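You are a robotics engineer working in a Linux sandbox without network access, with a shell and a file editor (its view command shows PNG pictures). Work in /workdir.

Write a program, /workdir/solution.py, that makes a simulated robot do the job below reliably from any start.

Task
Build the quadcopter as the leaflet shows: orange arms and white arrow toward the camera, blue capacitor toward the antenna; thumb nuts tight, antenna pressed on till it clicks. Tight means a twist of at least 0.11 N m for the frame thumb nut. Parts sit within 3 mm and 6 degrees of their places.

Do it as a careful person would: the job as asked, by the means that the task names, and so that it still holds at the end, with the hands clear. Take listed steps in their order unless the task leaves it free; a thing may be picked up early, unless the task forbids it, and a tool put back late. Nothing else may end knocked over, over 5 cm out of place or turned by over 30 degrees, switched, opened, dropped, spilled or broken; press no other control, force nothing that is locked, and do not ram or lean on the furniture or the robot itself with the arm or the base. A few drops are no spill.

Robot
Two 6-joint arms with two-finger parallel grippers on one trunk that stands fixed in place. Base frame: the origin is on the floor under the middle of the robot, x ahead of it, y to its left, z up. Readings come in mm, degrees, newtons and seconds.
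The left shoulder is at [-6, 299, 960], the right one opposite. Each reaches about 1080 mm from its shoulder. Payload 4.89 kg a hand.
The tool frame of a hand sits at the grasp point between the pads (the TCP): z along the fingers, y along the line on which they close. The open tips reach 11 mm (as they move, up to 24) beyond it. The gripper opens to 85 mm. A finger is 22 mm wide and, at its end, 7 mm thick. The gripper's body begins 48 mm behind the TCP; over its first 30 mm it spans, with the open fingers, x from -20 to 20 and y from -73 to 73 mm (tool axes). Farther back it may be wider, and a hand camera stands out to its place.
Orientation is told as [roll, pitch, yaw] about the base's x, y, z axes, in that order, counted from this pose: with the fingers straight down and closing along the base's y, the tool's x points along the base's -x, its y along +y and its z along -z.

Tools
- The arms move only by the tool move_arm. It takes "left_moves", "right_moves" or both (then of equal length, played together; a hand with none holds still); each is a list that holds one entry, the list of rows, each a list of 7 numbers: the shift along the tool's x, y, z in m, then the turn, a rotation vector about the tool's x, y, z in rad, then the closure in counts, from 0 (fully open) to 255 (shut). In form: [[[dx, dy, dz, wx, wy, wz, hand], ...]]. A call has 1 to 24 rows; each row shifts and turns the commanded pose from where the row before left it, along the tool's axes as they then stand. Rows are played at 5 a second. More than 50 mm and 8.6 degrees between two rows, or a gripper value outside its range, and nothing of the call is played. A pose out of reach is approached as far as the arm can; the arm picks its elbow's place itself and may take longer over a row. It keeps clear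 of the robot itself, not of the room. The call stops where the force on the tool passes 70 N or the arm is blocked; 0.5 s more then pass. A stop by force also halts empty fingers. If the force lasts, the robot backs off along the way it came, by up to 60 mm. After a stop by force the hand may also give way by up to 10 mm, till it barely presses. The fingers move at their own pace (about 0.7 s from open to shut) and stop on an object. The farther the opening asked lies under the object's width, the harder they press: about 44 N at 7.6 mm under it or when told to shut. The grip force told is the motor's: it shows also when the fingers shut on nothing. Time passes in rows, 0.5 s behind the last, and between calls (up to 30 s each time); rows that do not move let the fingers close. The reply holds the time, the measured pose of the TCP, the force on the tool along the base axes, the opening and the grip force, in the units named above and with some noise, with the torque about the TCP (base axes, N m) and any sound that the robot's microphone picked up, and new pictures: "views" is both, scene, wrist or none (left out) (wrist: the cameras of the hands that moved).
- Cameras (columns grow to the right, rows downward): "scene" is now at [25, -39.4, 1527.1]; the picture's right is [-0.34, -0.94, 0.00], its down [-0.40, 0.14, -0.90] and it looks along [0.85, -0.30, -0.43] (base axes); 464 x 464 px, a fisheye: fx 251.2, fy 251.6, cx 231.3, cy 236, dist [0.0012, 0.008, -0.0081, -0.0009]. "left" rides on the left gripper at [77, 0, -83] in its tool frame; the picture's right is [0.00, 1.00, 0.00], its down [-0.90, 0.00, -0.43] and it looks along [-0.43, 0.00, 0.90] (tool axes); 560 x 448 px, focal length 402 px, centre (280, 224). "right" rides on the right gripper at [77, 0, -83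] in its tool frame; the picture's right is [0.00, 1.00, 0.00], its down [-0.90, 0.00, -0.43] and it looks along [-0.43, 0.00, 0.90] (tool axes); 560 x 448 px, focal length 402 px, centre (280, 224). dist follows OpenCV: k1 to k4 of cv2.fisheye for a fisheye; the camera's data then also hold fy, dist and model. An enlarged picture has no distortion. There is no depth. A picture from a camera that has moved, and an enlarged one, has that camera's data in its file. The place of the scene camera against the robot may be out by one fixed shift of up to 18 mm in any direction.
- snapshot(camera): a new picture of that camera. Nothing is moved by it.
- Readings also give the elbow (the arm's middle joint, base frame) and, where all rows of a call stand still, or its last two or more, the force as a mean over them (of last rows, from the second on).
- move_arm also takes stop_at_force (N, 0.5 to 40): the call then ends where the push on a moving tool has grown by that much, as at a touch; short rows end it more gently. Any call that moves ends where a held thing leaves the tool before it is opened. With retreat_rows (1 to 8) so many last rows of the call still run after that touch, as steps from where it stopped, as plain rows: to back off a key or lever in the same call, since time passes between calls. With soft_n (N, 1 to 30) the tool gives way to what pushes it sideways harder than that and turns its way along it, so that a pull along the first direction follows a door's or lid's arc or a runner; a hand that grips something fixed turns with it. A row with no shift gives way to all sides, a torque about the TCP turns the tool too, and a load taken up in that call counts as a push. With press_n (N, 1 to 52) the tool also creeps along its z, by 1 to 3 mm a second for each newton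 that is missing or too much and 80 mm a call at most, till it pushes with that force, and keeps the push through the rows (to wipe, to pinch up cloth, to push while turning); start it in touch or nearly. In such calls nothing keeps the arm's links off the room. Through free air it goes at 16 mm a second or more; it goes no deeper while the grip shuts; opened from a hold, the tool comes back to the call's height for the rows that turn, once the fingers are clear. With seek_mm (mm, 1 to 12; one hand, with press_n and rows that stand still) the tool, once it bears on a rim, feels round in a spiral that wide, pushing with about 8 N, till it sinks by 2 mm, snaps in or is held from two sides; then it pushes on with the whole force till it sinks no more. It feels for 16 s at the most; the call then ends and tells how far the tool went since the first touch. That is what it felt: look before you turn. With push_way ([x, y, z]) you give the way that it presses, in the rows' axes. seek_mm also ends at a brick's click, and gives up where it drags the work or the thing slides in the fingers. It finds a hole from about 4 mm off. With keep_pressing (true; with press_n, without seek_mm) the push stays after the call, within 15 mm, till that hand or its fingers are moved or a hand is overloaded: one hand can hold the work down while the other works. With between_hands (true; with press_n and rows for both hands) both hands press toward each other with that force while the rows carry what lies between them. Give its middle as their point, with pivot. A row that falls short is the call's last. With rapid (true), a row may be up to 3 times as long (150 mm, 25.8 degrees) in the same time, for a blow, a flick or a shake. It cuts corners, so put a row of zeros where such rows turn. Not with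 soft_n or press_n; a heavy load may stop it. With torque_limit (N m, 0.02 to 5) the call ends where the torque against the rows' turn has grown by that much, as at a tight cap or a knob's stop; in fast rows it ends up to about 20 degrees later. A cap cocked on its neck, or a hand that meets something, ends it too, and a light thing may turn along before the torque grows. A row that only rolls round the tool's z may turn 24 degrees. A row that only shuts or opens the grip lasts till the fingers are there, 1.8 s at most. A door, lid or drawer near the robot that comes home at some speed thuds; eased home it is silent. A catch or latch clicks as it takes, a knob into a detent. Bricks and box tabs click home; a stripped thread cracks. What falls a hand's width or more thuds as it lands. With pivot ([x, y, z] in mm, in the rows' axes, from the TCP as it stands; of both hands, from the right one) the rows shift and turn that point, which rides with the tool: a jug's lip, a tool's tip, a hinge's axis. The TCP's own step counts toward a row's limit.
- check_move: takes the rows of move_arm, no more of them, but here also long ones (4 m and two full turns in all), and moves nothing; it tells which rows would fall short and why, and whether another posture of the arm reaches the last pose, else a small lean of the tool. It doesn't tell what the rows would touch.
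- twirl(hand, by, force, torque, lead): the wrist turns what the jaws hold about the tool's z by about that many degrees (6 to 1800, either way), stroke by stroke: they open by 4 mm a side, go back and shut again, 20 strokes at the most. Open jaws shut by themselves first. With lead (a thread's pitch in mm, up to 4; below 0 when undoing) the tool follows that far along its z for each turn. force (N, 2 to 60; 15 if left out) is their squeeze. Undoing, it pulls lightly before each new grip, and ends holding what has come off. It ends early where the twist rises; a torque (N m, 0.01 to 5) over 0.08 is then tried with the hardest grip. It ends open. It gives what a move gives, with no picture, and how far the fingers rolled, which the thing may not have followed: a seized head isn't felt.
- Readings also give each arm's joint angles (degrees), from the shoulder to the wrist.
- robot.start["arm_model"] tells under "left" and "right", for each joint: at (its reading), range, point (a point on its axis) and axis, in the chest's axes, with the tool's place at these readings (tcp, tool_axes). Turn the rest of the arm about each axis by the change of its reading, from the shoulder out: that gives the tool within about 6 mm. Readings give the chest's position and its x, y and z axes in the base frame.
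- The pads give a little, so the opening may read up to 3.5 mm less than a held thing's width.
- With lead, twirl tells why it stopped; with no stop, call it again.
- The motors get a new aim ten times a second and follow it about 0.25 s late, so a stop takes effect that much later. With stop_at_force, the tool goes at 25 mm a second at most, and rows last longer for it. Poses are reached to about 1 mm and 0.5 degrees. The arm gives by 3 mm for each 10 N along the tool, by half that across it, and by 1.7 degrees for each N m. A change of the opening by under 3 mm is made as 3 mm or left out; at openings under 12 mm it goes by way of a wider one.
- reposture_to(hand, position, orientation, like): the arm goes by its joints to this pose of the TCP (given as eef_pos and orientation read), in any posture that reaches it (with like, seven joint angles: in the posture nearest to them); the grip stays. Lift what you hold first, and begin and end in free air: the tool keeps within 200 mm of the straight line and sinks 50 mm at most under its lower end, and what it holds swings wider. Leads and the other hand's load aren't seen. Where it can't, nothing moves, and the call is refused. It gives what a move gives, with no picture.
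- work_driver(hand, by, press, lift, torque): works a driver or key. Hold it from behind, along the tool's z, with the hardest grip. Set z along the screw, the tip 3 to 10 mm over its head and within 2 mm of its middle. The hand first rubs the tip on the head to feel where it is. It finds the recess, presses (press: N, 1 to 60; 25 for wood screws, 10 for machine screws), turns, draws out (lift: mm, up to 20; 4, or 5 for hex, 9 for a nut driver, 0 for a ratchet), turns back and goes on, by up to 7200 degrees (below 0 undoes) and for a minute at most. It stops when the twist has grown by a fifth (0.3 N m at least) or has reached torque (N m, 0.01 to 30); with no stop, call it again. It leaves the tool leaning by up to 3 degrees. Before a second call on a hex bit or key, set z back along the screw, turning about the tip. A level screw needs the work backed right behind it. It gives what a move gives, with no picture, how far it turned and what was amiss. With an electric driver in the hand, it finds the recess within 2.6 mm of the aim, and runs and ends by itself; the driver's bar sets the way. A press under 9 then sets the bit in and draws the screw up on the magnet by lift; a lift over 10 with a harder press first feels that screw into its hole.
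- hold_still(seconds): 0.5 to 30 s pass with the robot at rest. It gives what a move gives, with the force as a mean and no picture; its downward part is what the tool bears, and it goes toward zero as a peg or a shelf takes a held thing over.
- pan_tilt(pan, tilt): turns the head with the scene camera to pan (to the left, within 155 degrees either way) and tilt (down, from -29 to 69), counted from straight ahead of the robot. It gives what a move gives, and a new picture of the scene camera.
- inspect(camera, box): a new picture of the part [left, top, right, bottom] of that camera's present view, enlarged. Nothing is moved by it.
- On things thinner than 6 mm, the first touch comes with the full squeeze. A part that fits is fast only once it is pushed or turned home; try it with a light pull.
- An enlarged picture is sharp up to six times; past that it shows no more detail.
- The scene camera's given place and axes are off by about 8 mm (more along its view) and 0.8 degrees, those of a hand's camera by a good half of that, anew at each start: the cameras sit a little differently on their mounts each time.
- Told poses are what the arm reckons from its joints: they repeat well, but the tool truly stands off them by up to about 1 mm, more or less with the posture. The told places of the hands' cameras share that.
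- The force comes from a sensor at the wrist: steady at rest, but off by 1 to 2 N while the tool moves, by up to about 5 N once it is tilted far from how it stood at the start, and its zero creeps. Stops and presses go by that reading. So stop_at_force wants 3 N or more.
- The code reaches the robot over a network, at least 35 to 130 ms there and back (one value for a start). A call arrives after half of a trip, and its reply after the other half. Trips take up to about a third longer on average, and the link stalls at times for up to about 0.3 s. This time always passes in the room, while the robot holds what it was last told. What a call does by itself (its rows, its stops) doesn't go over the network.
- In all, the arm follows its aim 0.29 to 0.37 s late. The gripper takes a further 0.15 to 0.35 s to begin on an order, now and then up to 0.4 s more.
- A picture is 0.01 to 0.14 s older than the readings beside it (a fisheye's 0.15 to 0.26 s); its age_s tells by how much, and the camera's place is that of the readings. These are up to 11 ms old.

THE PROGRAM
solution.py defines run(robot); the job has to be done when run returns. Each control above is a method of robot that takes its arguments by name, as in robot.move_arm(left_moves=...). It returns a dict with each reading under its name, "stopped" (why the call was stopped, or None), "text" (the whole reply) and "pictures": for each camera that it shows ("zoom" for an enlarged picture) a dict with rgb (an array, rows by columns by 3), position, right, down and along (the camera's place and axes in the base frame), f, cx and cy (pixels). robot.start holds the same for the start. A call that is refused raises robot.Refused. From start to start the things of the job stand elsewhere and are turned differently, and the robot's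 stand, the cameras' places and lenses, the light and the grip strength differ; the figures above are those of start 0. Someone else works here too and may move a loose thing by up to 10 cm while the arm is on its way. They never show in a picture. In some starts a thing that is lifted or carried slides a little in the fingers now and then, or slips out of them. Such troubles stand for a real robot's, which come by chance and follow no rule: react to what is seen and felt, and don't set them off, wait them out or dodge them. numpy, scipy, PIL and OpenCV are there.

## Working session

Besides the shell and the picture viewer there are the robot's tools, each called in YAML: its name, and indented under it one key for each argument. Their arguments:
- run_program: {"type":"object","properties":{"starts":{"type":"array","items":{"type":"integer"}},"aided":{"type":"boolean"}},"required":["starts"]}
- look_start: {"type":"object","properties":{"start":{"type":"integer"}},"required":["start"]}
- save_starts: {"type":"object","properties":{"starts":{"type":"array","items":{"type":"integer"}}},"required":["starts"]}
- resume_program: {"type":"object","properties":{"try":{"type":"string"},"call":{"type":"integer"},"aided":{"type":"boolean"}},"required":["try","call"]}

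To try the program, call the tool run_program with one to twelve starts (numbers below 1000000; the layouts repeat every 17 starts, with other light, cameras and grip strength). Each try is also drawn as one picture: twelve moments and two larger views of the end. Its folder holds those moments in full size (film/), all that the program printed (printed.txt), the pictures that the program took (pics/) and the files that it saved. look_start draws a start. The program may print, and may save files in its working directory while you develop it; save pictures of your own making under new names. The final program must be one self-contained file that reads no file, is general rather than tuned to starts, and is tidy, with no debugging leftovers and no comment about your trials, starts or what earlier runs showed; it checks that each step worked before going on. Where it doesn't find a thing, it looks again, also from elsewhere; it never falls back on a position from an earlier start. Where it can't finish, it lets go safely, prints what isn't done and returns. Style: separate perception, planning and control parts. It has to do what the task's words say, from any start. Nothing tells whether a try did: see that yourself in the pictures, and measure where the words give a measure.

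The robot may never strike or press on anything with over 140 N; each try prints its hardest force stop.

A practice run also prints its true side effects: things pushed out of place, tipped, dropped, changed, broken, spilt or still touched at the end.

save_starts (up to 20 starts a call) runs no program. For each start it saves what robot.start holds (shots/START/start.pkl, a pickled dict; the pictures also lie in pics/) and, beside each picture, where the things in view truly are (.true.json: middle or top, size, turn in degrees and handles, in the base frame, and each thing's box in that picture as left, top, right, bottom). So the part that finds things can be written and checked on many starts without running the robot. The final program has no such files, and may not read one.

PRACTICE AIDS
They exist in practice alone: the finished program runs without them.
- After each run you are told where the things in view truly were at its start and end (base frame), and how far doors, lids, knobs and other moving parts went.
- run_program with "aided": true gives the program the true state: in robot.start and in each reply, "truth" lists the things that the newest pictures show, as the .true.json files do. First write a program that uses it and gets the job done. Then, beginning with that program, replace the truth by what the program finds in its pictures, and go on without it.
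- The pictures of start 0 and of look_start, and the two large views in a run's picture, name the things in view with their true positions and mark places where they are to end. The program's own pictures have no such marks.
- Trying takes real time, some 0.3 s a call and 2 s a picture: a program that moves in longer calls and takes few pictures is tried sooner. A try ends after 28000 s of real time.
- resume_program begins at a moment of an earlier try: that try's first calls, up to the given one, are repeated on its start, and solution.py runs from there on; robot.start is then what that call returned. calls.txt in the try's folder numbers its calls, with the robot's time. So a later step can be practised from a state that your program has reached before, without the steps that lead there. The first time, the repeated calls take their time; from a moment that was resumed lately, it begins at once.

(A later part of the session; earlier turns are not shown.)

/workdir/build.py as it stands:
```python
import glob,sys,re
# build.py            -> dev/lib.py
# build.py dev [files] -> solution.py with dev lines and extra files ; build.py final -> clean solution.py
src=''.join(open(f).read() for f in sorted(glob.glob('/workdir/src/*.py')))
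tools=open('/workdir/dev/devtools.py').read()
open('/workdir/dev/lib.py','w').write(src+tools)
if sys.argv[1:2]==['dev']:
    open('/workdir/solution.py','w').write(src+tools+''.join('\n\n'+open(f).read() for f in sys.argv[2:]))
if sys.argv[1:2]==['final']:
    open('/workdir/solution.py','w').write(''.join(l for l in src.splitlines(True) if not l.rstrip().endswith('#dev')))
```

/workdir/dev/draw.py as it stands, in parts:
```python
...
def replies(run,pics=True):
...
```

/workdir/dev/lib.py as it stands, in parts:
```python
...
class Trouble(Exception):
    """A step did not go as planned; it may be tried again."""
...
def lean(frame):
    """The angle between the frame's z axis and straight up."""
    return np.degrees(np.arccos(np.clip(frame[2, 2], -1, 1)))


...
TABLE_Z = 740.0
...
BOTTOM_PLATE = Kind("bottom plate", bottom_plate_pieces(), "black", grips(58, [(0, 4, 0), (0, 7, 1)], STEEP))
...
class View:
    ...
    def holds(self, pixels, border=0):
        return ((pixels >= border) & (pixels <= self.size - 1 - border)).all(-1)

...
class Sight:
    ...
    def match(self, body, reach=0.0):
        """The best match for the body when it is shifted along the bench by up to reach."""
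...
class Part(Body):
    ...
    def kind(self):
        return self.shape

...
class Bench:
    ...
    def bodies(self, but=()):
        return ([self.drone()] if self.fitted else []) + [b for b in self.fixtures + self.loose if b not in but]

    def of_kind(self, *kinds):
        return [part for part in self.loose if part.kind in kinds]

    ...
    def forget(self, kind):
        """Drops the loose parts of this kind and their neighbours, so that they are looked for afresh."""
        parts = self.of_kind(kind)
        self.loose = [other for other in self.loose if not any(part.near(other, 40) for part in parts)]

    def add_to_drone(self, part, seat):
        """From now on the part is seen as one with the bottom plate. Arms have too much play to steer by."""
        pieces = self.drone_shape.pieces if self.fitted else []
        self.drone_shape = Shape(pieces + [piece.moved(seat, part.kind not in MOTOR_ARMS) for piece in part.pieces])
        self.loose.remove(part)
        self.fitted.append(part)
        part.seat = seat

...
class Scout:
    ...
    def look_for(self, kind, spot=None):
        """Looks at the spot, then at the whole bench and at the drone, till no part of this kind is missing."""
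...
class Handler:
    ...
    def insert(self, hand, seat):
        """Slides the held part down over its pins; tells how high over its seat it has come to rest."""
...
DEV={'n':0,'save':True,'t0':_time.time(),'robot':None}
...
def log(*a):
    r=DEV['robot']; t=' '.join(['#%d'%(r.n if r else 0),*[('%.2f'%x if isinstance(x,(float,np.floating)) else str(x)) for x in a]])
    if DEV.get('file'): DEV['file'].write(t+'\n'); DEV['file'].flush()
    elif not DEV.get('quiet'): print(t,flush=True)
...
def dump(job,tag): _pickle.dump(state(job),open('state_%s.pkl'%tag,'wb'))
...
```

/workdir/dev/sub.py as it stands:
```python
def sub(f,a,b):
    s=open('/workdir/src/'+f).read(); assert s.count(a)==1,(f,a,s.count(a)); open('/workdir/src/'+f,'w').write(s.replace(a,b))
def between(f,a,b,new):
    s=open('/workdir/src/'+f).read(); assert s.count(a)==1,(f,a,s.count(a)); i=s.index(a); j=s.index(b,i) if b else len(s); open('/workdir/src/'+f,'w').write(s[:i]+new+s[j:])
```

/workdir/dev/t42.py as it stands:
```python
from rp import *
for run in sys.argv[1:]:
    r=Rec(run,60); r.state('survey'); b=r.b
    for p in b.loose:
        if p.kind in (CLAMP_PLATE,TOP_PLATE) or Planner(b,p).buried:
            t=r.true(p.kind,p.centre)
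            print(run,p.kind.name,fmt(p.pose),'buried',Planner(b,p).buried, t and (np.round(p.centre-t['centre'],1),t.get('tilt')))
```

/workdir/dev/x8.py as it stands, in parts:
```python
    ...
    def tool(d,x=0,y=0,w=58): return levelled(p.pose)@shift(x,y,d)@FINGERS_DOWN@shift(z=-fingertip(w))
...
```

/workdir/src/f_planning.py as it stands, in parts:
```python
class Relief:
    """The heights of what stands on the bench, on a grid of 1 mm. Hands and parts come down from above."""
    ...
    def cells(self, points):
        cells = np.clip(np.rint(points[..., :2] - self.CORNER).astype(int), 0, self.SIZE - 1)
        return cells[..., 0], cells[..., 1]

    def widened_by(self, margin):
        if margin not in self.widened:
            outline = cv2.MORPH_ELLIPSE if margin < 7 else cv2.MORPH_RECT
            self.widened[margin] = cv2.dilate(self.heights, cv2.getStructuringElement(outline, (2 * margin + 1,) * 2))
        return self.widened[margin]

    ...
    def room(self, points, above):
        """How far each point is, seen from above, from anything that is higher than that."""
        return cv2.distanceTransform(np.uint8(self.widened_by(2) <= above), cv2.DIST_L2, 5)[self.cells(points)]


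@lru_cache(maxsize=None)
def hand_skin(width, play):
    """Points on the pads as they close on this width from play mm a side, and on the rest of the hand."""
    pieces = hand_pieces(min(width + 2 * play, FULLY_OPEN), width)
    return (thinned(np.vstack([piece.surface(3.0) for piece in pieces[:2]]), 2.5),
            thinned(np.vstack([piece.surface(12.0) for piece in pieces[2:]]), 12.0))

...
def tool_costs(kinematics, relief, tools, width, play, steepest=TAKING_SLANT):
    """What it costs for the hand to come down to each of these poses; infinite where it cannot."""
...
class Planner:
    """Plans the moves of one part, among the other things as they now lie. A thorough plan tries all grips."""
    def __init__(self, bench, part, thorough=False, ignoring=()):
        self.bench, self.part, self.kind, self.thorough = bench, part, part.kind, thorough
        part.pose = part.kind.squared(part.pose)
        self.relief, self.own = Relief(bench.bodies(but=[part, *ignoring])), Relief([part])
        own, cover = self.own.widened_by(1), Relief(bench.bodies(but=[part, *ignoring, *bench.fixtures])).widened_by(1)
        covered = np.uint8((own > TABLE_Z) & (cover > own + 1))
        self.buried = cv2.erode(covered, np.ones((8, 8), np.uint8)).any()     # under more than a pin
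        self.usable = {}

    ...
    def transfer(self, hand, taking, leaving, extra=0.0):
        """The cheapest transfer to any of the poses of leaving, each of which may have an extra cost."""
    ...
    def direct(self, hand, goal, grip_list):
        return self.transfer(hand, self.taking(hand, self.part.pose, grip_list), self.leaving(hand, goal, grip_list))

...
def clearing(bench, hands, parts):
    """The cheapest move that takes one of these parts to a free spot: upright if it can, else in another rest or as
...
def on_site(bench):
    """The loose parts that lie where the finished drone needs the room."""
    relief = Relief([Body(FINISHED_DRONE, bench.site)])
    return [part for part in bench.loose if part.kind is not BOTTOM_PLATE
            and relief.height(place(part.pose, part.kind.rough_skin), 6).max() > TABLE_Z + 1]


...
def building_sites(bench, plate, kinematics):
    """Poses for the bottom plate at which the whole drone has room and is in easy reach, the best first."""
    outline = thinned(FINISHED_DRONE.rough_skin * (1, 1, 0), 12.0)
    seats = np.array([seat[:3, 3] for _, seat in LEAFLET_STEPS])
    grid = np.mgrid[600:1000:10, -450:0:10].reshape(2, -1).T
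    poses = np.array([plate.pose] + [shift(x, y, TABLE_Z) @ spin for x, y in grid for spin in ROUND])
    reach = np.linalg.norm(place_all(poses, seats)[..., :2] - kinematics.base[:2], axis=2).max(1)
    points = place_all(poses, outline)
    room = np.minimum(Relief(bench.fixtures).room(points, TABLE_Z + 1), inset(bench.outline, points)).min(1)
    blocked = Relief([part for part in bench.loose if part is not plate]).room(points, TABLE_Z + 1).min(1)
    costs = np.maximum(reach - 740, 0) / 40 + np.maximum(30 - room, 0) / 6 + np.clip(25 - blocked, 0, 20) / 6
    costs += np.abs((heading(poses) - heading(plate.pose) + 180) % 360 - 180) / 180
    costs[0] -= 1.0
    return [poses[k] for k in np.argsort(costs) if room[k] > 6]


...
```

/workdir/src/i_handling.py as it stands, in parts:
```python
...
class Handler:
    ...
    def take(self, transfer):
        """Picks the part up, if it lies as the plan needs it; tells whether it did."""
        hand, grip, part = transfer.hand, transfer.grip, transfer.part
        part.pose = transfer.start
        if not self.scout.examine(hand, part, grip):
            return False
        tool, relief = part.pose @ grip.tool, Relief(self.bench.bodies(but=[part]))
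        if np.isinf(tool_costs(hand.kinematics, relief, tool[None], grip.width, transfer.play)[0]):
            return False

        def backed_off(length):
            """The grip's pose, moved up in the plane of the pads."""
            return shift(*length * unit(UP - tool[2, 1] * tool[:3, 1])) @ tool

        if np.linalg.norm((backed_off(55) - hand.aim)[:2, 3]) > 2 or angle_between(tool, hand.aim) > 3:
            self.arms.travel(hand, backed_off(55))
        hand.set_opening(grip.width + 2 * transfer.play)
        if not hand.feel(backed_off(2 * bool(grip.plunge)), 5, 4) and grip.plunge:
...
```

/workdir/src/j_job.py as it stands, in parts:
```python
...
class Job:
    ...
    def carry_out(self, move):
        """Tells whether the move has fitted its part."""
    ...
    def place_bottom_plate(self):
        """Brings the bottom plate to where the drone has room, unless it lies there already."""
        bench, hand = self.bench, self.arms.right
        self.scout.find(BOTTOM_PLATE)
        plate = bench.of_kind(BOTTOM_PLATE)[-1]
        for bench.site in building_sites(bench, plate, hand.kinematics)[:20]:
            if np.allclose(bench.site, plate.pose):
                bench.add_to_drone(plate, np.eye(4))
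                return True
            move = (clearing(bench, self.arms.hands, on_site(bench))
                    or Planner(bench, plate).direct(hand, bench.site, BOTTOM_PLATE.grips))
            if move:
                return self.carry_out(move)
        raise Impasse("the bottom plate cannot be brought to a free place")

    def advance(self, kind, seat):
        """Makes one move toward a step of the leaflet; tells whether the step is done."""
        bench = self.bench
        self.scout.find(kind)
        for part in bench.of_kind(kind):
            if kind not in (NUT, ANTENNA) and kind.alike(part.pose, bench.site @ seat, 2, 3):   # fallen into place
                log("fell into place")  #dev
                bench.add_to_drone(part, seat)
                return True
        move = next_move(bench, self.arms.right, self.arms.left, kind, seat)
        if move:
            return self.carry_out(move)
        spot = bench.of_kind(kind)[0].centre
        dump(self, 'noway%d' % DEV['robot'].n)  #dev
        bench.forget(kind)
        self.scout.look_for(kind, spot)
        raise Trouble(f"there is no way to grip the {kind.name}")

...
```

```bash
cd /workdir && python3 - <<'E'
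import sys; sys.path.insert(0,'/workdir/dev')
from sub import *
sub('f_planning.py','''        own, cover = self.own.widened_by(1), Relief(bench.bodies(but=[part, *ignoring, *bench.fixtures])).widened_by(1)
        covered = np.uint8((own > TABLE_Z) & (cover > own + 1))
        self.buried = cv2.erode(covered, np.ones((8, 8), np.uint8)).any()     # under more than a pin
''','''        self.buried = Relief(bench.bodies(but=[part, *ignoring, *bench.fixtures])).covers(self.own)
''')
sub('f_planning.py','''        return cv2.distanceTransform(np.uint8(self.widened_by(2) <= above), cv2.DIST_L2, 5)[self.cells(points)]
''','''        return cv2.distanceTransform(np.uint8(self.widened_by(2) <= above), cv2.DIST_L2, 5)[self.cells(points)]

    def covers(self, other):
        """Whether something broader than a pin lies over what the other relief holds."""
        mine, theirs = self.widened_by(1), other.widened_by(1)
        shared = cv2.erode(np.uint8((mine > TABLE_Z) & (theirs > TABLE_Z)), np.ones((8, 8), np.uint8))
        count, regions = cv2.connectedComponents(shared)
        return any(np.median((mine - theirs)[regions == region]) > 1 for region in range(1, count))
''')
E
python3 build.py; python3 dev/t42.py 027_start12 027_start13 027_start14 027_start15 024_start19 024_start20 024_start23 023_start1 023_start4 023_start7 025_start8 025_start9 025_start10 025_start11 | cut -c1-110; head -60 runs/024_start22/log.txt | grep -E "new|admit|TROUBLE|plan" | cut -c1-150
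```

```text
027_start12 top plate (766.72 -589.19 754.49 y0.04 l3.49) buried False (array([ 0.7, -1.1,  1.5]), 0)
027_start12 clamp plate (665.81 -623.29 749.43 y118.84 l0.86) buried False (array([ 0.9, -1.4, -0.5]), 0)
027_start13 top plate (829.10 -687.24 754.16 y-3.16 l0.86) buried False (array([0.1, 0.8, 1.1]), 0)
027_start13 clamp plate (801.71 -711.70 754.60 y79.29 l4.74) buried True (array([ 0.2,  2.2, -0.3]), 1)
027_start14 top plate (819.61 -579.70 753.47 y-0.96 l0.58) buried True (array([-0.4,  0.3,  0.4]), 0)
027_start14 clamp plate (852.34 -612.10 755.63 y99.59 l1.10) buried False (array([0.3, 0.1, 0.7]), 1)
027_start15 top plate (807.79 -575.23 753.40 y2.31 l0.41) buried True (array([0.8, 0.8, 0.4]), 0)
027_start15 clamp plate (771.76 -575.88 754.90 y105.57 l0.66) buried False (array([0.9, 0. , 0. ]), 0)
024_start19 top plate (815.42 -637.02 754.30 y0.11 l0.48) buried False None
024_start19 clamp plate (904.02 -502.66 751.89 y156.76 l5.26) buried False None
024_start20 top plate (816.05 -587.06 753.20 y0.03 l0.25) buried False None
024_start20 clamp plate (825.93 -434.92 752.28 y89.82 l10.94) buried False None
024_start20 speed controller (834.93 -393.58 744.35 y-89.67 l0.01) buried True None
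024_start23 top plate (815.50 -587.64 753.13 y179.85 l0.31) buried False None
024_start23 clamp plate (703.72 -604.21 750.92 y139.38 l0.29) buried False None
023_start1 top plate (915.37 -688.79 753.46 y0.03 l0.21) buried True None
023_start1 clamp plate (912.01 -709.57 756.41 y38.93 l1.12) buried False None
023_start4 top plate (822.69 -691.48 753.35 y0.69 l1.05) buried True None
023_start4 clamp plate (838.09 -718.40 755.38 y43.42 l0.90) buried False None
023_start7 top plate (764.87 -588.62 755.12 y-0.02 l4.80) buried False None
023_start7 clamp plate (643.99 -490.19 750.17 y89.72 l17.33) buried False None
025_start8 top plate (815.15 -688.18 753.84 y-0.20 l1.93) buried False (array([-0.8, -0.1,  0.8]), 0)
025_start8 clamp plate (885.54 -547.31 752.76 y140.48 l3.83) buried False (array([-0.7, -0.2, -0.2]), 4)
025_start8 flight controller (892.76 -493.12 744.20 y-90.29 l0.04) buried True (array([-0.2, -0.1,  0.2]), 0)
025_start9 top plate (815.93 -637.80 753.46 y-0.17 l1.52) buried False (array([-0.1,  0.3,  0.4]), 0)
025_start9 clamp plate (887.96 -477.83 753.07 y97.08 l0.99) buried False (array([0. , 0.4, 0.2]), 1)
025_start10 top plate (843.05 -682.62 753.30 y-5.83 l0.88) buried False (array([-0.9, -0.6,  0.3]), 0)
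025_start10 clamp plate (939.20 -575.56 751.23 y51.74 l4.43) buried False (array([-0.9, -0.7, -0.7]), 4)
025_start11 top plate (861.13 -570.84 753.93 y1.04 l0.54) buried True (array([-0.9, -0.8,  0.9]), 0)
025_start11 clamp plate (864.68 -555.86 755.97 y17.32 l0.36) buried False (array([-0.2, -0.8,  1.1]), 1)
#24    new teal motor arm (909.04 40.62 745.92 y-90.00 l5.40) (897.38 42.49 763.36 y-85.68 l5.14) 0.68 642.00
#24    new orange motor arm (856.76 37.77 745.92 y-87.00 l5.40) (848.72 38.73 759.72 y-86.81 l4.11) 0.54 492.00
#24    new teal motor arm (801.41 32.04 745.92 y-87.00 l5.40) (798.93 34.76 757.06 y-86.27 l8.37) 0.49 555.00
#24    new bottom plate (830.22 -278.79 740.00 y-37.50 l0.00) (829.75 -278.57 740.12 y-36.54 l0.16) 0.33 681.00
#57    new teal motor arm (897.12 47.05 745.92 y-90.00 l5.40) (893.30 46.92 753.06 y-86.41 l0.98) 0.79 741.00
#57    new orange motor arm (845.76 44.00 745.92 y-87.00 l5.40) (843.09 43.15 753.25 y-85.92 l0.93) 0.78 768.00
#57    new teal motor arm (795.57 37.57 745.92 y-87.00 l5.40) (792.96 39.23 753.83 y-85.94 l0.58) 0.76 885.00
#57    new bottom plate (823.44 -280.74 740.00 y-36.00 l0.00) (823.48 -280.52 740.48 y-36.06 l0.17) 0.77 1533.00
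#57    new top plate (815.20 -688.32 752.80 y178.50 l0.00) (814.53 -688.16 753.91 y179.75 l1.78) 0.64 1380.00
#57    new clamp plate (892.00 -590.65 752.80 y93.00 l0.00) (892.96 -591.46 752.12 y92.74 l4.39) 0.71 771.00
#57    new speed controller (834.77 -494.41 744.00 y-90.00 l0.00) (834.00 -495.22 744.82 y-90.08 l0.05) 0.66 633.00
#57    new flight controller (893.07 -493.23 744.00 y-91.50 l0.00) (892.26 -493.30 744.15 y-89.89 l0.03) 0.66 648.00
#57    new nose camera (730.23 110.81 744.00 y27.00 l0.00) (730.09 110.42 743.95 y25.88 l0.01) 0.77 270.00
#57    new antenna (849.58 124.54 744.00 y0.00 l0.00) (848.64 124.04 743.89 y-1.77 l0.03) 0.83 303.00
#57    new thumb nut (739.47 -475.74 744.02 y0.00 l0.00) (739.85 -475.07 744.31 y-1.22 l0.01) 0.85 237.00
#57    new thumb nut (742.32 -522.73 744.02 y0.00 l0.00) (742.93 -521.89 744.15 y0.11 l0.00) 0.85 198.00
#57    new thumb nut (688.42 -611.00 740.02 y0.00 l0.00) (687.85 -610.04 740.22 y1.40 l0.00) 0.85 99.00
#57    new standoff (910.62 -440.21 740.00 y0.00 l0.00) (911.06 -439.77 739.98 y-2.90 l0.01) 0.93 126.00
#57    new thumb nut (1000.19 -519.24 740.02 y0.00 l0.00) (998.29 -519.86 740.02 y-0.62 l0.00) 0.87 105.00
```

```bash
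cd /workdir && python3 - <<'E'
import sys; sys.path.insert(0,'/workdir/dev')
from sub import *
sub('f_planning.py','''        self.buried = Relief(bench.bodies(but=[part, *ignoring, *bench.fixtures])).covers(self.own)
''','''        self.buried = is_buried(bench, part, ignoring)
''')
sub('f_planning.py','''
    def covers(self, other):
        """Whether something broader than a pin lies over what the other relief holds."""
        mine, theirs = self.widened_by(1), other.widened_by(1)
        shared = cv2.erode(np.uint8((mine > TABLE_Z) & (theirs > TABLE_Z)), np.ones((8, 8), np.uint8))
        count, regions = cv2.connectedComponents(shared)
        return any(np.median((mine - theirs)[regions == region]) > 1 for region in range(1, count))
''','''

def is_buried(bench, part, ignoring=()):
    """Whether something broader than a pin lies over the part."""
    own, cover = (Relief(bodies).widened_by(1) for bodies in ([part], bench.bodies([part, *ignoring, *bench.fixtures])))
    shared = cv2.erode(np.uint8((own > TABLE_Z) & (cover > TABLE_Z)), np.ones((8, 8), np.uint8))
    count, regions = cv2.connectedComponents(shared)
    return any(np.median((cover - own)[regions == region]) > 1 for region in range(1, count))
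''')
sub('i_handling.py','''        if np.isinf(tool_costs(hand.kinematics, relief, tool[None], grip.width, transfer.play)[0]):
            return False
''','''        cost = tool_costs(hand.kinematics, relief, tool[None], grip.width, transfer.play)[0]
        if np.isinf(cost) or is_buried(self.bench, part):
            return False
''')
E
python3 build.py; grep -E "new|admit|TROUBLE|plan|===" runs/024_start22/log.txt | cut -c1-150 | sed -n 18,50p
```

```text
#57    new standoff (910.62 -440.21 740.00 y0.00 l0.00) (911.06 -439.77 739.98 y-2.90 l0.01) 0.93 126.00
#57    new thumb nut (1000.19 -519.24 740.02 y0.00 l0.00) (998.29 -519.86 740.02 y-0.62 l0.00) 0.87 105.00
#57    new standoff (706.44 -653.20 744.00 y0.00 l0.00) (706.21 -652.30 744.04 y0.69 l0.01) 0.88 45.00
#57    new standoff (816.96 -600.02 744.00 y0.00 l0.00) (816.85 -600.29 743.98 y-3.36 l0.01) 1.00 99.00
#57    new standoff (834.44 -568.94 744.00 y0.00 l0.00) (833.89 -568.45 744.04 y2.02 l0.01) 0.93 123.00
#57 plan bottom plate right False 0.19 (823.48 -280.52 740.48 y-36.06 l0.17) (790.00 -290.00 740.00 y-90.00 l0.00) grip [0.00 0.00 -23.69 | 0.00 0.00 
#68 TROUBLE the right arm did not get there (stopped in row 5 (right hand): the held thing left the tool; the commanded pose is now the measured one)
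#73    new bottom plate (823.31 -281.64 740.00 y-37.50 l0.00) (823.53 -281.56 740.00 y-37.38 l0.03) 0.83 522.00
#97    new orange motor arm (696.37 -9.23 745.92 y-55.50 l5.40) (695.75 -8.45 751.98 y-55.80 l2.23) 0.60 522.00
#97 plan bottom plate right False 0.20 (823.53 -281.56 740.00 y-37.38 l0.03) (790.00 -290.00 740.00 y-90.00 l0.00) grip [0.00 0.00 -23.69 | 0.00 0.00 
#115 === step 1 orange motor arm
#115 plan orange motor arm right True 0.54 (843.09 43.15 753.25 y-85.92 l0.93) (810.82 -321.93 751.03 y-45.29 l0.22) grip [-48.00 0.00 -21.58 | 0.00 0
#139 === step 2 orange motor arm
#139 plan orange motor arm right True 1.27 (695.75 -8.45 751.98 y-55.80 l2.23) (769.31 -321.52 750.98 y-135.37 l0.05) grip [-48.00 0.00 -25.38 | 0.00 
#164 === step 3 teal motor arm
#164 plan teal motor arm right True 0.58 (791.95 39.08 756.22 y-85.73 l0.64) (769.75 -257.78 751.03 y135.06 l0.02) grip [-48.00 0.00 -21.58 | 0.00 0.0
#194 === step 4 teal motor arm
#194 plan teal motor arm right False 5.47 (892.49 45.86 754.31 y-86.21 l0.38) (738.63 -142.57 741.92 y-15.00 l5.40) grip [-60.29 0.00 -21.29 | 0.00 30
#198    new standoff (736.38 98.88 744.00 y0.00 l0.00) (737.69 99.74 743.99 y0.29 l0.00) 0.17 12.00
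#213 plan teal motor arm right True 0.05 (738.34 -142.99 742.54 y-14.91 l5.14) (811.32 -257.64 751.10 y44.76 l0.01) grip [-48.00 0.00 -21.58 | 0.00 0.
#237 === step 5 clamp plate
#237 plan clamp plate right True 0.26 (892.96 -591.46 752.12 y-87.26 l4.39) (790.73 -289.02 756.07 y-89.96 l0.04) grip [-13.00 0.00 -32.46 | 0.00 0.00
#261 === step 6 speed controller
#261 plan speed controller right True 0.40 (834.00 -495.22 744.82 y-90.08 l0.05) (790.65 -289.34 761.53 y-90.06 l0.06) grip [0.00 0.00 -23.31 | 0.00 0
#286 === step 7 flight controller
#286 plan flight controller right False 5.58 (892.60 -493.57 744.34 y-89.98 l0.06) (845.00 -500.00 744.00 y-60.00 l0.00) grip [0.00 0.00 -25.92 | 0.00
#300    new thumb nut (741.11 -475.30 744.02 y0.00 l0.00) (740.64 -474.73 744.03 y-0.18 l0.00) 0.55 54.74
#305 plan flight controller right True 2.03 (845.02 -500.23 744.90 y-60.03 l0.25) (790.87 -289.45 769.74 y-90.11 l0.05) grip [0.00 0.00 -23.72 | 0.00 
#331 === step 8 nose camera
#331 plan nose camera right False 5.37 (730.09 110.42 743.95 y25.88 l0.01) (750.91 -36.10 744.00 y15.00 l0.00) grip [1.50 0.00 -29.63 | 0.00 0.00 0.00
#349 plan nose camera right True 3.00 (750.38 -35.79 744.28 y14.87 l0.16) (790.57 -351.58 751.28 y-90.08 l0.08) grip [-4.62 0.00 -35.38 | 0.00 15.00 0
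#352    new standoff (745.98 -28.96 744.00 y0.00 l0.00) (745.98 -28.96 744.00 y-0.00 l0.00) 0.00 0.00
#373 === step 9 standoff
```

```bash
cd /workdir && cat > dev/t43.py <<'E'
import pickle,glob,sys,re,numpy as np
for d in sorted(sum([glob.glob('/workdir/runs/%s*'%p) for p in sys.argv[1:]],[])):
    try: f=open(d+'/replies.pkl','rb')
    except: continue
    R=[]
    while True:
        try:
            n,kw,r=pickle.load(f); r.pop('pictures',None); R.append((n,kw,r))
        except Exception: break
    plans={int(m[1]):m[2] for m in (re.match(r'#(\d+) plan (.*?) (right|left)',l) for l in open(d+'/log.txt')) if m}
    out=[]; g={}
    for i,(n,kw,r) in enumerate(R):
        for s in('left','right'):
            if s+'_moves' in kw:
                c=kw[s+'_moves'][0][-1][6]
                if c<255: g[s]=None
                elif not g.get(s): g[s]=(r['time'],np.array(r[s+'_eef_pos']))
                if r.get('stopped') and 'left the tool' in r['stopped'] and g.get(s):
                    k=plans[max([p for p in plans if p<=i],default=0)] if plans else '?'
                    p=np.array(r[s+'_eef_pos']); out.append('#%d %s dt%.1f dz%.0f dxy%.0f'%(i,k,r['time']-g[s][0],p[2]-g[s][1][2],np.linalg.norm((p-g[s][1])[:2])))
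    print(d[14:],len(R),'t=%.0f'%[r for _,_,r in R if 'time' in r][-1]['time'],out)
E
python3 dev/t43.py 018 019 020 021 022 023 024 027
```

```text
018_start1 159 t=299 []
018_start6 175 t=314 []
018_start7 561 t=1198 []
018_start9 561 t=1244 []
019_start2 458 t=824 []
019_start3 327 t=661 []
019_start4 234 t=462 []
019_start5 271 t=549 []
020_start2 110 t=280 ['#107 ? dt0.0 dz0 dxy0']
021_start2 125 t=310 ['#124 ? dt5.8 dz8 dxy0']
022_start0 237 t=470 []
022_start1 267 t=565 []
022_start4 680 t=1144 []
022_start7 430 t=750 []
023_start0 786 t=1495 []
023_start1 845 t=1588 ['#120 orange motor arm dt3.3 dz54 dxy28', '#395 standoff dt1.3 dz30 dxy0']
023_start4 402 t=720 []
023_start7 796 t=1492 []
024_start19 771 t=1486 ['#647 thumb nut dt4.5 dz40 dxy32', '#721 antenna dt4.4 dz40 dxy215', '#748 antenna dt5.7 dz73 dxy34']
024_start20 815 t=1604 ['#115 orange motor arm dt3.9 dz55 dxy54', '#694 thumb nut dt11.1 dz52 dxy29']
024_start22 608 t=1032 ['#68 bottom plate dt1.2 dz29 dxy0', '#460 standoff dt3.4 dz63 dxy34', '#505 top plate dt9.1 dz58 dxy401']
024_start23 823 t=1578 []
027_start12 742 t=1504 []
027_start13 821 t=1597 ['#725 flight controller dt1.5 dz29 dxy0']
027_start14 368 t=817 []
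027_start15 755 t=1579 ['#411 standoff dt0.0 dz0 dxy0', '#430 standoff dt0.0 dz0 dxy0']
```

```bash
cd /workdir && python3 - <<'E'
import sys; sys.path.insert(0,'/workdir/dev')
from sub import *
sub('f_planning.py','''    costs[0] -= 1.0
''','''    costs[0] += -1.0 if lean(plate.pose) < 2.5 else np.inf
''')
between('j_job.py','''        for bench.site in building_sites''','''    def advance''','''        for site in building_sites(bench, plate, hand.kinematics)[:20]:
            bench.site = site
            if np.allclose(site, plate.pose):
                bench.add_to_drone(plate, np.eye(4))
                return True
            move = (clearing(bench, self.arms.hands, on_site(bench))
                    or Planner(bench, plate).direct(hand, site, BOTTOM_PLATE.grips))
            if move:
                return self.carry_out(move)
        return self.carry_out(clearing(bench, self.arms.hands, [plate]) or self.look_again(BOTTOM_PLATE))

''')
E
cat dev/sub.py; grep -n "def advance" -B14 -A22 src/j_job.py
```

```text
def sub(f,a,b):
    s=open('/workdir/src/'+f).read(); assert s.count(a)==1,(f,a,s.count(a)); open('/workdir/src/'+f,'w').write(s.replace(a,b))
def between(f,a,b,new):
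    s=open('/workdir/src/'+f).read(); assert s.count(a)==1,(f,a,s.count(a)); i=s.index(a); j=s.index(b,i) if b else len(s); open('/workdir/src/'+f,'w').write(s[:i]+new+s[j:])
84-        bench, hand = self.bench, self.arms.right
85-        self.scout.find(BOTTOM_PLATE)
86-        plate = bench.of_kind(BOTTOM_PLATE)[-1]
87-        for site in building_sites(bench, plate, hand.kinematics)[:20]:
88-            bench.site = site
89-            if np.allclose(site, plate.pose):
90-                bench.add_to_drone(plate, np.eye(4))
91-                return True
92-            move = (clearing(bench, self.arms.hands, on_site(bench))
93-                    or Planner(bench, plate).direct(hand, site, BOTTOM_PLATE.grips))
94-            if move:
95-                return self.carry_out(move)
96-        return self.carry_out(clearing(bench, self.arms.hands, [plate]) or self.look_again(BOTTOM_PLATE))
97-
98:    def advance(self, kind, seat):
99-        """Makes one move toward a step of the leaflet; tells whether the step is done."""
100-        bench = self.bench
101-        self.scout.find(kind)
102-        for part in bench.of_kind(kind):
103-            if kind not in (NUT, ANTENNA) and kind.alike(part.pose, bench.site @ seat, 2, 3):   # fallen into place
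104-                log("fell into place")  #dev
105-                bench.add_to_drone(part, seat)
106-                return True
107-        move = next_move(bench, self.arms.right, self.arms.left, kind, seat)
108-        if move:
109-            return self.carry_out(move)
110-        spot = bench.of_kind(kind)[0].centre
111-        dump(self, 'noway%d' % DEV['robot'].n)  #dev
112-        bench.forget(kind)
113-        self.scout.look_for(kind, spot)
114-        raise Trouble(f"there is no way to grip the {kind.name}")
115-
116-    def inspect(self):
117-        for part in self.scout.inspect_drone():
118-            print(f"Not seen in its place: {part.kind.name}.")
119-        return True
120-
```

```bash
cd /workdir && python3 - <<'E'
import sys; sys.path.insert(0,'/workdir/dev')
from sub import *
sub('j_job.py','''        return self.carry_out(clearing(bench, self.arms.hands, [plate]) or self.look_again(BOTTOM_PLATE))
''','''        move = clearing(bench, self.arms.hands, [plate])
        return self.carry_out(move) if move else self.look_afresh(BOTTOM_PLATE)
''')
between('j_job.py','''        if move:
            return self.carry_out(move)
        spot =''','''    def inspect''','''        return self.carry_out(move) if move else self.look_afresh(kind)

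    def look_afresh(self, kind):
        """Where no move can be found, the parts may not lie as they are thought to."""
        spot = self.bench.of_kind(kind)[0].centre
        dump(self, 'noway%d' % DEV['robot'].n)  #dev
        self.bench.forget(kind)
        self.scout.look_for(kind, spot)
        raise Trouble(f"there is no way to grip the {kind.name}")

''')
E
cat > dev/drops.py <<'E'
DEV['p_drop']={'*':0.25,'standoff':0.55,'top plate':0.8,'thumb nut':0.55,'antenna':0.8,'nose camera':0.7,'flight controller':0.5,'speed controller':0.5}
DEV['t_drop']=16; DEV['limit']=8
E
python3 build.py dev dev/drops.py && python3 -c "import solution" && python3 dev/t28.py 027_start13 | cut -c1-400
```

```text
027_start13 OK (790.00 -300.00 740.00 y90.00 l0.00) 22 19s R~ bottom c0.2 t0/0 p5 ->(790,-300,90) | R orange c0.6 t1/0 p5 | R orange c0.5 t0/0 p5 | R teal m c0.3 t1/0 p5 | R teal m c3.1 t30/30 p5 | R~ top pl c4.4 t1/0 p5 ->(755,-785,-45) | R clamp  c0.6 t5/0 p5 | R speed  c0.6 t0/0 p5 | R~ flight c3.7 t0/0 p5 ->(845,-500,-59) | R flight c0.8 t0/0 p5 | R nose c c2.1 t0/0 p5 | R stando c1.3 t0/0 p5 
max rss MB 930
```

run_program:
  starts: [12,13,14,16]
  aided: true

```text
start 12: the program ran to its end; ended at 2389 s after 1194 calls; force stops 0; side effects: none; picture: runs/028_start12/film.png
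truly, at the start (base frame, mm): bottom plate middle [757.0, -190.0, 767.0], turned 59.0 degrees; orange motor arm middle [690.0, 96.0, 769.0], turned -92.0 degrees; standoff middle [660.0, -400.0, 758.0], turned 85.0 degrees; orange motor arm middle [790.0, 91.0, 769.0], turned -92.0 degrees; standoff middle [893.0, -451.0, 754.0], turned 136.0 degrees; teal motor arm middle [740.0, 94.0, 769.0], turned -92.0 degrees; standoff middle [854.0, -440.0, 758.0], turned 141.0 degrees; teal motor arm middle [839.0, 89.0, 769.0], turned -92.0 degrees; standoff middle [643.0, -529.0, 754.0], turned 129.0 degrees; clamp plate middle [665.0, -622.0, 762.0], turned -61.0 degrees; speed controller board middle [759.0, -407.0, 749.0], turned -54.0 degrees; flight controller board middle [843.0, -393.0, 748.0], turned -90.0 degrees; nose camera middle [755.0, 211.0, 757.0], turned -34.0 degrees; top plate middle [766.0, -588.0, 755.0], turned 0.0 degrees; frame thumb nut middle [691.0, -375.0, 750.0], turned -90.0 degrees; frame thumb nut middle [694.0, -469.0, 750.0], turned -165.0 degrees
truly, at the end (base frame, mm): bottom plate middle [736.0, -214.0, 767.0], turned 90.0 degrees; orange motor arm middle [682.0, -138.0, 765.0], turned 133.0 degrees; standoff middle [756.0, -239.0, 772.0], turned -36.0 degrees; orange motor arm middle [790.0, -138.0, 765.0], turned 47.0 degrees; teal motor arm middle [794.0, -272.0, 765.0], turned -43.0 degrees; standoff middle [715.0, -238.0, 772.0], turned -153.0 degrees; teal motor arm middle [679.0, -272.0, 765.0], turned -137.0 degrees; clamp plate middle [736.0, -206.0, 768.0], turned 90.0 degrees; speed controller board middle [736.0, -215.0, 766.0], turned 90.0 degrees; top plate middle [736.0, -207.0, 788.0], turned 90.0 degrees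; frame thumb nut middle [715.0, -238.0, 795.0], turned -63.0 degrees; frame thumb nut middle [757.0, -239.0, 795.0], turned 156.0 degrees; tail antenna middle [735.0, -289.0, 791.0], turned 174.0 degrees; plate tray middle [761.0, -482.0, 748.0], turned -90.0 degrees
Trying again: the right arm did not get there (DROPPED by harness).
Trying again: the right arm did not get there (DROPPED by harness).
Trying again: the right arm did not get there (DROPPED by harness).
Trying again: the teal motor arm does not look as it should.
Trying again: the right arm did not get there (DROPPED by harness).
Trying again: the right arm did not get there (DROPPED by harness).
Trying again: the right arm did not get there (DROPPED by harness).
Trying again: the standoff has left the fingers.
Trying again: the right arm did not get there (DROPPED by harness).
Trying again: the standoff has not gone home.
Trying again: the thumb nut has left the fingers.
Trying again: the antenna has left the fingers.
Trying again: the right arm did not get there (DROPPED by harness).
The quadcopter is built.

start 13: the program ran to its end; ended at 2447 s after 1254 calls; force stops 0; side effects: none; picture: runs/028_start13/film.png
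truly, at the start (base frame, mm): bottom plate middle [860.0, -306.0, 767.0], turned 56.0 degrees; orange motor arm middle [743.0, -3.0, 769.0], turned -90.0 degrees; standoff middle [784.0, -470.0, 758.0], turned -145.0 degrees; orange motor arm middle [843.0, -3.0, 769.0], turned -90.0 degrees; standoff middle [829.0, -619.0, 758.0], turned 168.0 degrees; teal motor arm middle [793.0, -3.0, 769.0], turned -90.0 degrees; teal motor arm middle [893.0, -3.0, 769.0], turned -90.0 degrees; standoff middle [796.0, -558.0, 758.0], turned -145.0 degrees; clamp plate middle [802.0, -713.0, 767.0], turned 79.0 degrees; speed controller board middle [859.0, -488.0, 749.0], turned -93.0 degrees; flight controller board middle [917.0, -498.0, 748.0], turned -93.0 degrees; nose camera middle [735.0, 148.0, 757.0], turned -62.0 degrees; top plate middle [829.0, -688.0, 755.0], turned -3.0 degrees; frame thumb nut middle [745.0, -472.0, 750.0], turned -173.0 degrees; frame thumb nut middle [903.0, -553.0, 750.0], turned -96.0 degrees; frame thumb nut middle [905.0, -630.0, 750.0], turned 167.0 degrees
truly, at the end (base frame, mm): bottom plate middle [794.0, -279.0, 767.0], turned 63.0 degrees; orange motor arm middle [877.0, -236.0, 765.0], turned 20.0 degrees; standoff middle [765.0, -291.0, 772.0], turned -144.0 degrees; orange motor arm middle [777.0, -188.0, 765.0], turned 110.0 degrees; standoff middle [794.0, -234.0, 772.0], turned -85.0 degrees; teal motor arm middle [819.0, -356.0, 765.0], turned -70.0 degrees; teal motor arm middle [718.0, -308.0, 765.0], turned -161.0 degrees; clamp plate middle [798.0, -272.0, 768.0], turned -117.0 degrees; speed controller board middle [793.0, -279.0, 766.0], turned 62.0 degrees; nose camera middle [828.0, -214.0, 764.0], turned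 63.0 degrees; top plate middle [798.0, -272.0, 788.0], turned 63.0 degrees; frame thumb nut middle [794.0, -234.0, 795.0], turned 161.0 degrees; frame thumb nut middle [765.0, -291.0, 795.0], turned -33.0 degrees; frame thumb nut middle [802.0, -310.0, 795.0], turned -71.0 degrees; tail antenna middle [760.0, -345.0, 791.0], turned -114.0 degrees; plate tray middle [831.0, -585.0, 748.0], turned -93.0 degrees
Trying again: the fingers met something beside the orange motor arm.
Trying again: the orange motor arm has left the fingers.
Trying again: the drone is not where it was.
Trying again: the right arm did not get there (stopped in row 4 (right hand): the held thing left the tool; the commanded pose is now the measured one).
Trying again: the right arm did not get there (DROPPED by harness).
Trying again: the right arm did not get there (DROPPED by harness).
Trying again: the right arm did not get there (DROPPED by harness).
Trying again: the right arm did not get there (DROPPED by harness).
Trying again: the right arm did not get there (DROPPED by harness).
Trying again: the right arm did not get there (DROPPED by harness).
Trying again: the right arm did not get there (DROPPED by harness).
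Trying again: the fingers did not close on the standoff.
Trying again: the right arm did not get there (DROPPED by harness).
Trying again: the thumb nut has left the fingers.
Trying again: the thumb nut has left the fingers.
Trying again: the right arm did not get there (DROPPED by harness).
Trying again: the left arm did not get there (DROPPED by harness).
The quadcopter is built.

start 14: the program ran to its end; ended at 2254 s after 1099 calls; force stops 0; side effects: none; picture: runs/028_start14/film.png
truly, at the start (base frame, mm): bottom plate middle [834.0, -188.0, 767.0], turned -106.0 degrees; orange motor arm middle [728.0, 98.0, 769.0], turned -91.0 degrees; standoff middle [792.0, -366.0, 758.0], turned -91.0 degrees; orange motor arm middle [828.0, 97.0, 769.0], turned -91.0 degrees; standoff middle [969.0, -433.0, 754.0], turned 69.0 degrees; teal motor arm middle [778.0, 98.0, 769.0], turned -91.0 degrees; standoff middle [977.0, -466.0, 754.0], turned 94.0 degrees; teal motor arm middle [878.0, 96.0, 769.0], turned -91.0 degrees; standoff middle [720.0, -464.0, 758.0], turned -15.0 degrees; clamp plate middle [852.0, -612.0, 767.0], turned 100.0 degrees; speed controller board middle [842.0, -379.0, 749.0], turned -91.0 degrees; flight controller board middle [900.0, -386.0, 748.0], turned -91.0 degrees; nose camera middle [756.0, 224.0, 757.0], turned -91.0 degrees; top plate middle [820.0, -580.0, 755.0], turned -1.0 degrees; frame thumb nut middle [741.0, -353.0, 750.0], turned 67.0 degrees; frame thumb nut middle [720.0, -425.0, 750.0], turned 1.0 degrees
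truly, at the end (base frame, mm): bottom plate middle [794.0, -177.0, 767.0], turned -92.0 degrees; orange motor arm middle [846.0, -254.0, 765.0], turned -48.0 degrees; standoff middle [771.0, -216.0, 772.0], turned 62.0 degrees; orange motor arm middle [737.0, -251.0, 765.0], turned -135.0 degrees; teal motor arm middle [738.0, -118.0, 765.0], turned 136.0 degrees; teal motor arm middle [851.0, -120.0, 765.0], turned 43.0 degrees; clamp plate middle [793.0, -185.0, 768.0], turned -92.0 degrees; nose camera middle [791.0, -251.0, 764.0], turned -92.0 degrees; top plate middle [794.0, -185.0, 788.0], turned 88.0 degrees; frame thumb nut middle [816.0, -154.0, 795.0], turned 39.0 degrees; frame thumb nut middle [814.0, -218.0, 795.0], turned -36.0 degrees; tail antenna middle [796.0, -103.0, 791.0], turned -83.0 degrees; plate tray middle [816.0, -477.0, 748.0], turned -91.0 degrees
Trying again: the orange motor arm has left the fingers.
Trying again: the left arm did not get there (DROPPED by harness).
Trying again: the right arm did not get there (DROPPED by harness).
Trying again: the right arm did not get there (DROPPED by harness).
Trying again: the right arm did not get there (DROPPED by harness).
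Trying again: the standoff has left the fingers.
Trying again: there is no way to grip the standoff.
Trying again: there is no way to grip the standoff.
Trying again: the right arm did not get there (DROPPED by harness).
Trying again: the right arm did not get there (DROPPED by harness).
Trying again: the fingers did not close on the thumb nut.
Trying again: the thumb nut has left the fingers.
Trying again: the right arm did not get there (stopped in row 8 (right hand): the held thing left the tool; the commanded pose is now the measured one).
Trying again: the right arm did not get there (DROPPED by harness).
The quadcopter is built.

start 16: the program ran to its end; ended at 1889 s after 940 calls; force stops 0; side effects: none; picture: runs/028_start16/film.png
truly, at the start (base frame, mm): bottom plate middle [853.0, -198.0, 767.0], turned 141.0 degrees; orange motor arm middle [722.0, 97.0, 769.0], turned -93.0 degrees; standoff middle [692.0, -351.0, 754.0], turned 173.0 degrees; orange motor arm middle [822.0, 92.0, 769.0], turned -93.0 degrees; standoff middle [866.0, -488.0, 758.0], turned -119.0 degrees; teal motor arm middle [772.0, 95.0, 769.0], turned -93.0 degrees; standoff middle [679.0, -519.0, 754.0], turned -154.0 degrees; teal motor arm middle [872.0, 90.0, 769.0], turned -93.0 degrees; standoff middle [978.0, -469.0, 754.0], turned -133.0 degrees; clamp plate middle [816.0, -589.0, 769.0], turned -58.0 degrees; speed controller board middle [835.0, -387.0, 749.0], turned -90.0 degrees; flight controller board middle [893.0, -393.0, 748.0], turned -90.0 degrees; nose camera middle [711.0, 249.0, 757.0], turned 45.0 degrees; top plate middle [816.0, -588.0, 755.0], turned 0.0 degrees; frame thumb nut middle [723.0, -373.0, 750.0], turned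 -151.0 degrees; frame thumb nut middle [933.0, -545.0, 746.0], turned -178.0 degrees
truly, at the end (base frame, mm): bottom plate middle [791.0, -195.0, 767.0], turned 89.0 degrees; orange motor arm middle [735.0, -120.0, 765.0], turned 135.0 degrees; orange motor arm middle [847.0, -121.0, 765.0], turned 45.0 degrees; teal motor arm middle [846.0, -255.0, 765.0], turned -45.0 degrees; standoff middle [770.0, -155.0, 772.0], turned 146.0 degrees; teal motor arm middle [735.0, -254.0, 765.0], turned -135.0 degrees; standoff middle [769.0, -219.0, 772.0], turned -59.0 degrees; clamp plate middle [791.0, -187.0, 768.0], turned 89.0 degrees; speed controller board middle [791.0, -196.0, 766.0], turned 89.0 degrees; nose camera middle [792.0, -122.0, 764.0], turned 89.0 degrees; top plate middle [791.0, -187.0, 788.0], turned 89.0 degrees; frame thumb nut middle [769.0, -219.0, 795.0], turned 138.0 degrees; frame thumb nut middle [811.0, -220.0, 795.0], turned 74.0 degrees; tail antenna middle [790.0, -269.0, 791.0], turned 137.0 degrees; plate tray middle [811.0, -485.0, 748.0], turned -90.0 degrees
Trying again: the right arm did not get there (DROPPED by harness).
Trying again: the nose camera has left the fingers.
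Trying again: the right arm did not get there (DROPPED by harness).
Trying again: the right arm did not get there (DROPPED by harness).
Trying again: the right arm did not get there (DROPPED by harness).
Trying again: the right arm did not get there (DROPPED by harness).
Trying again: the right arm did not get there (DROPPED by harness).
The quadcopter is built.
```

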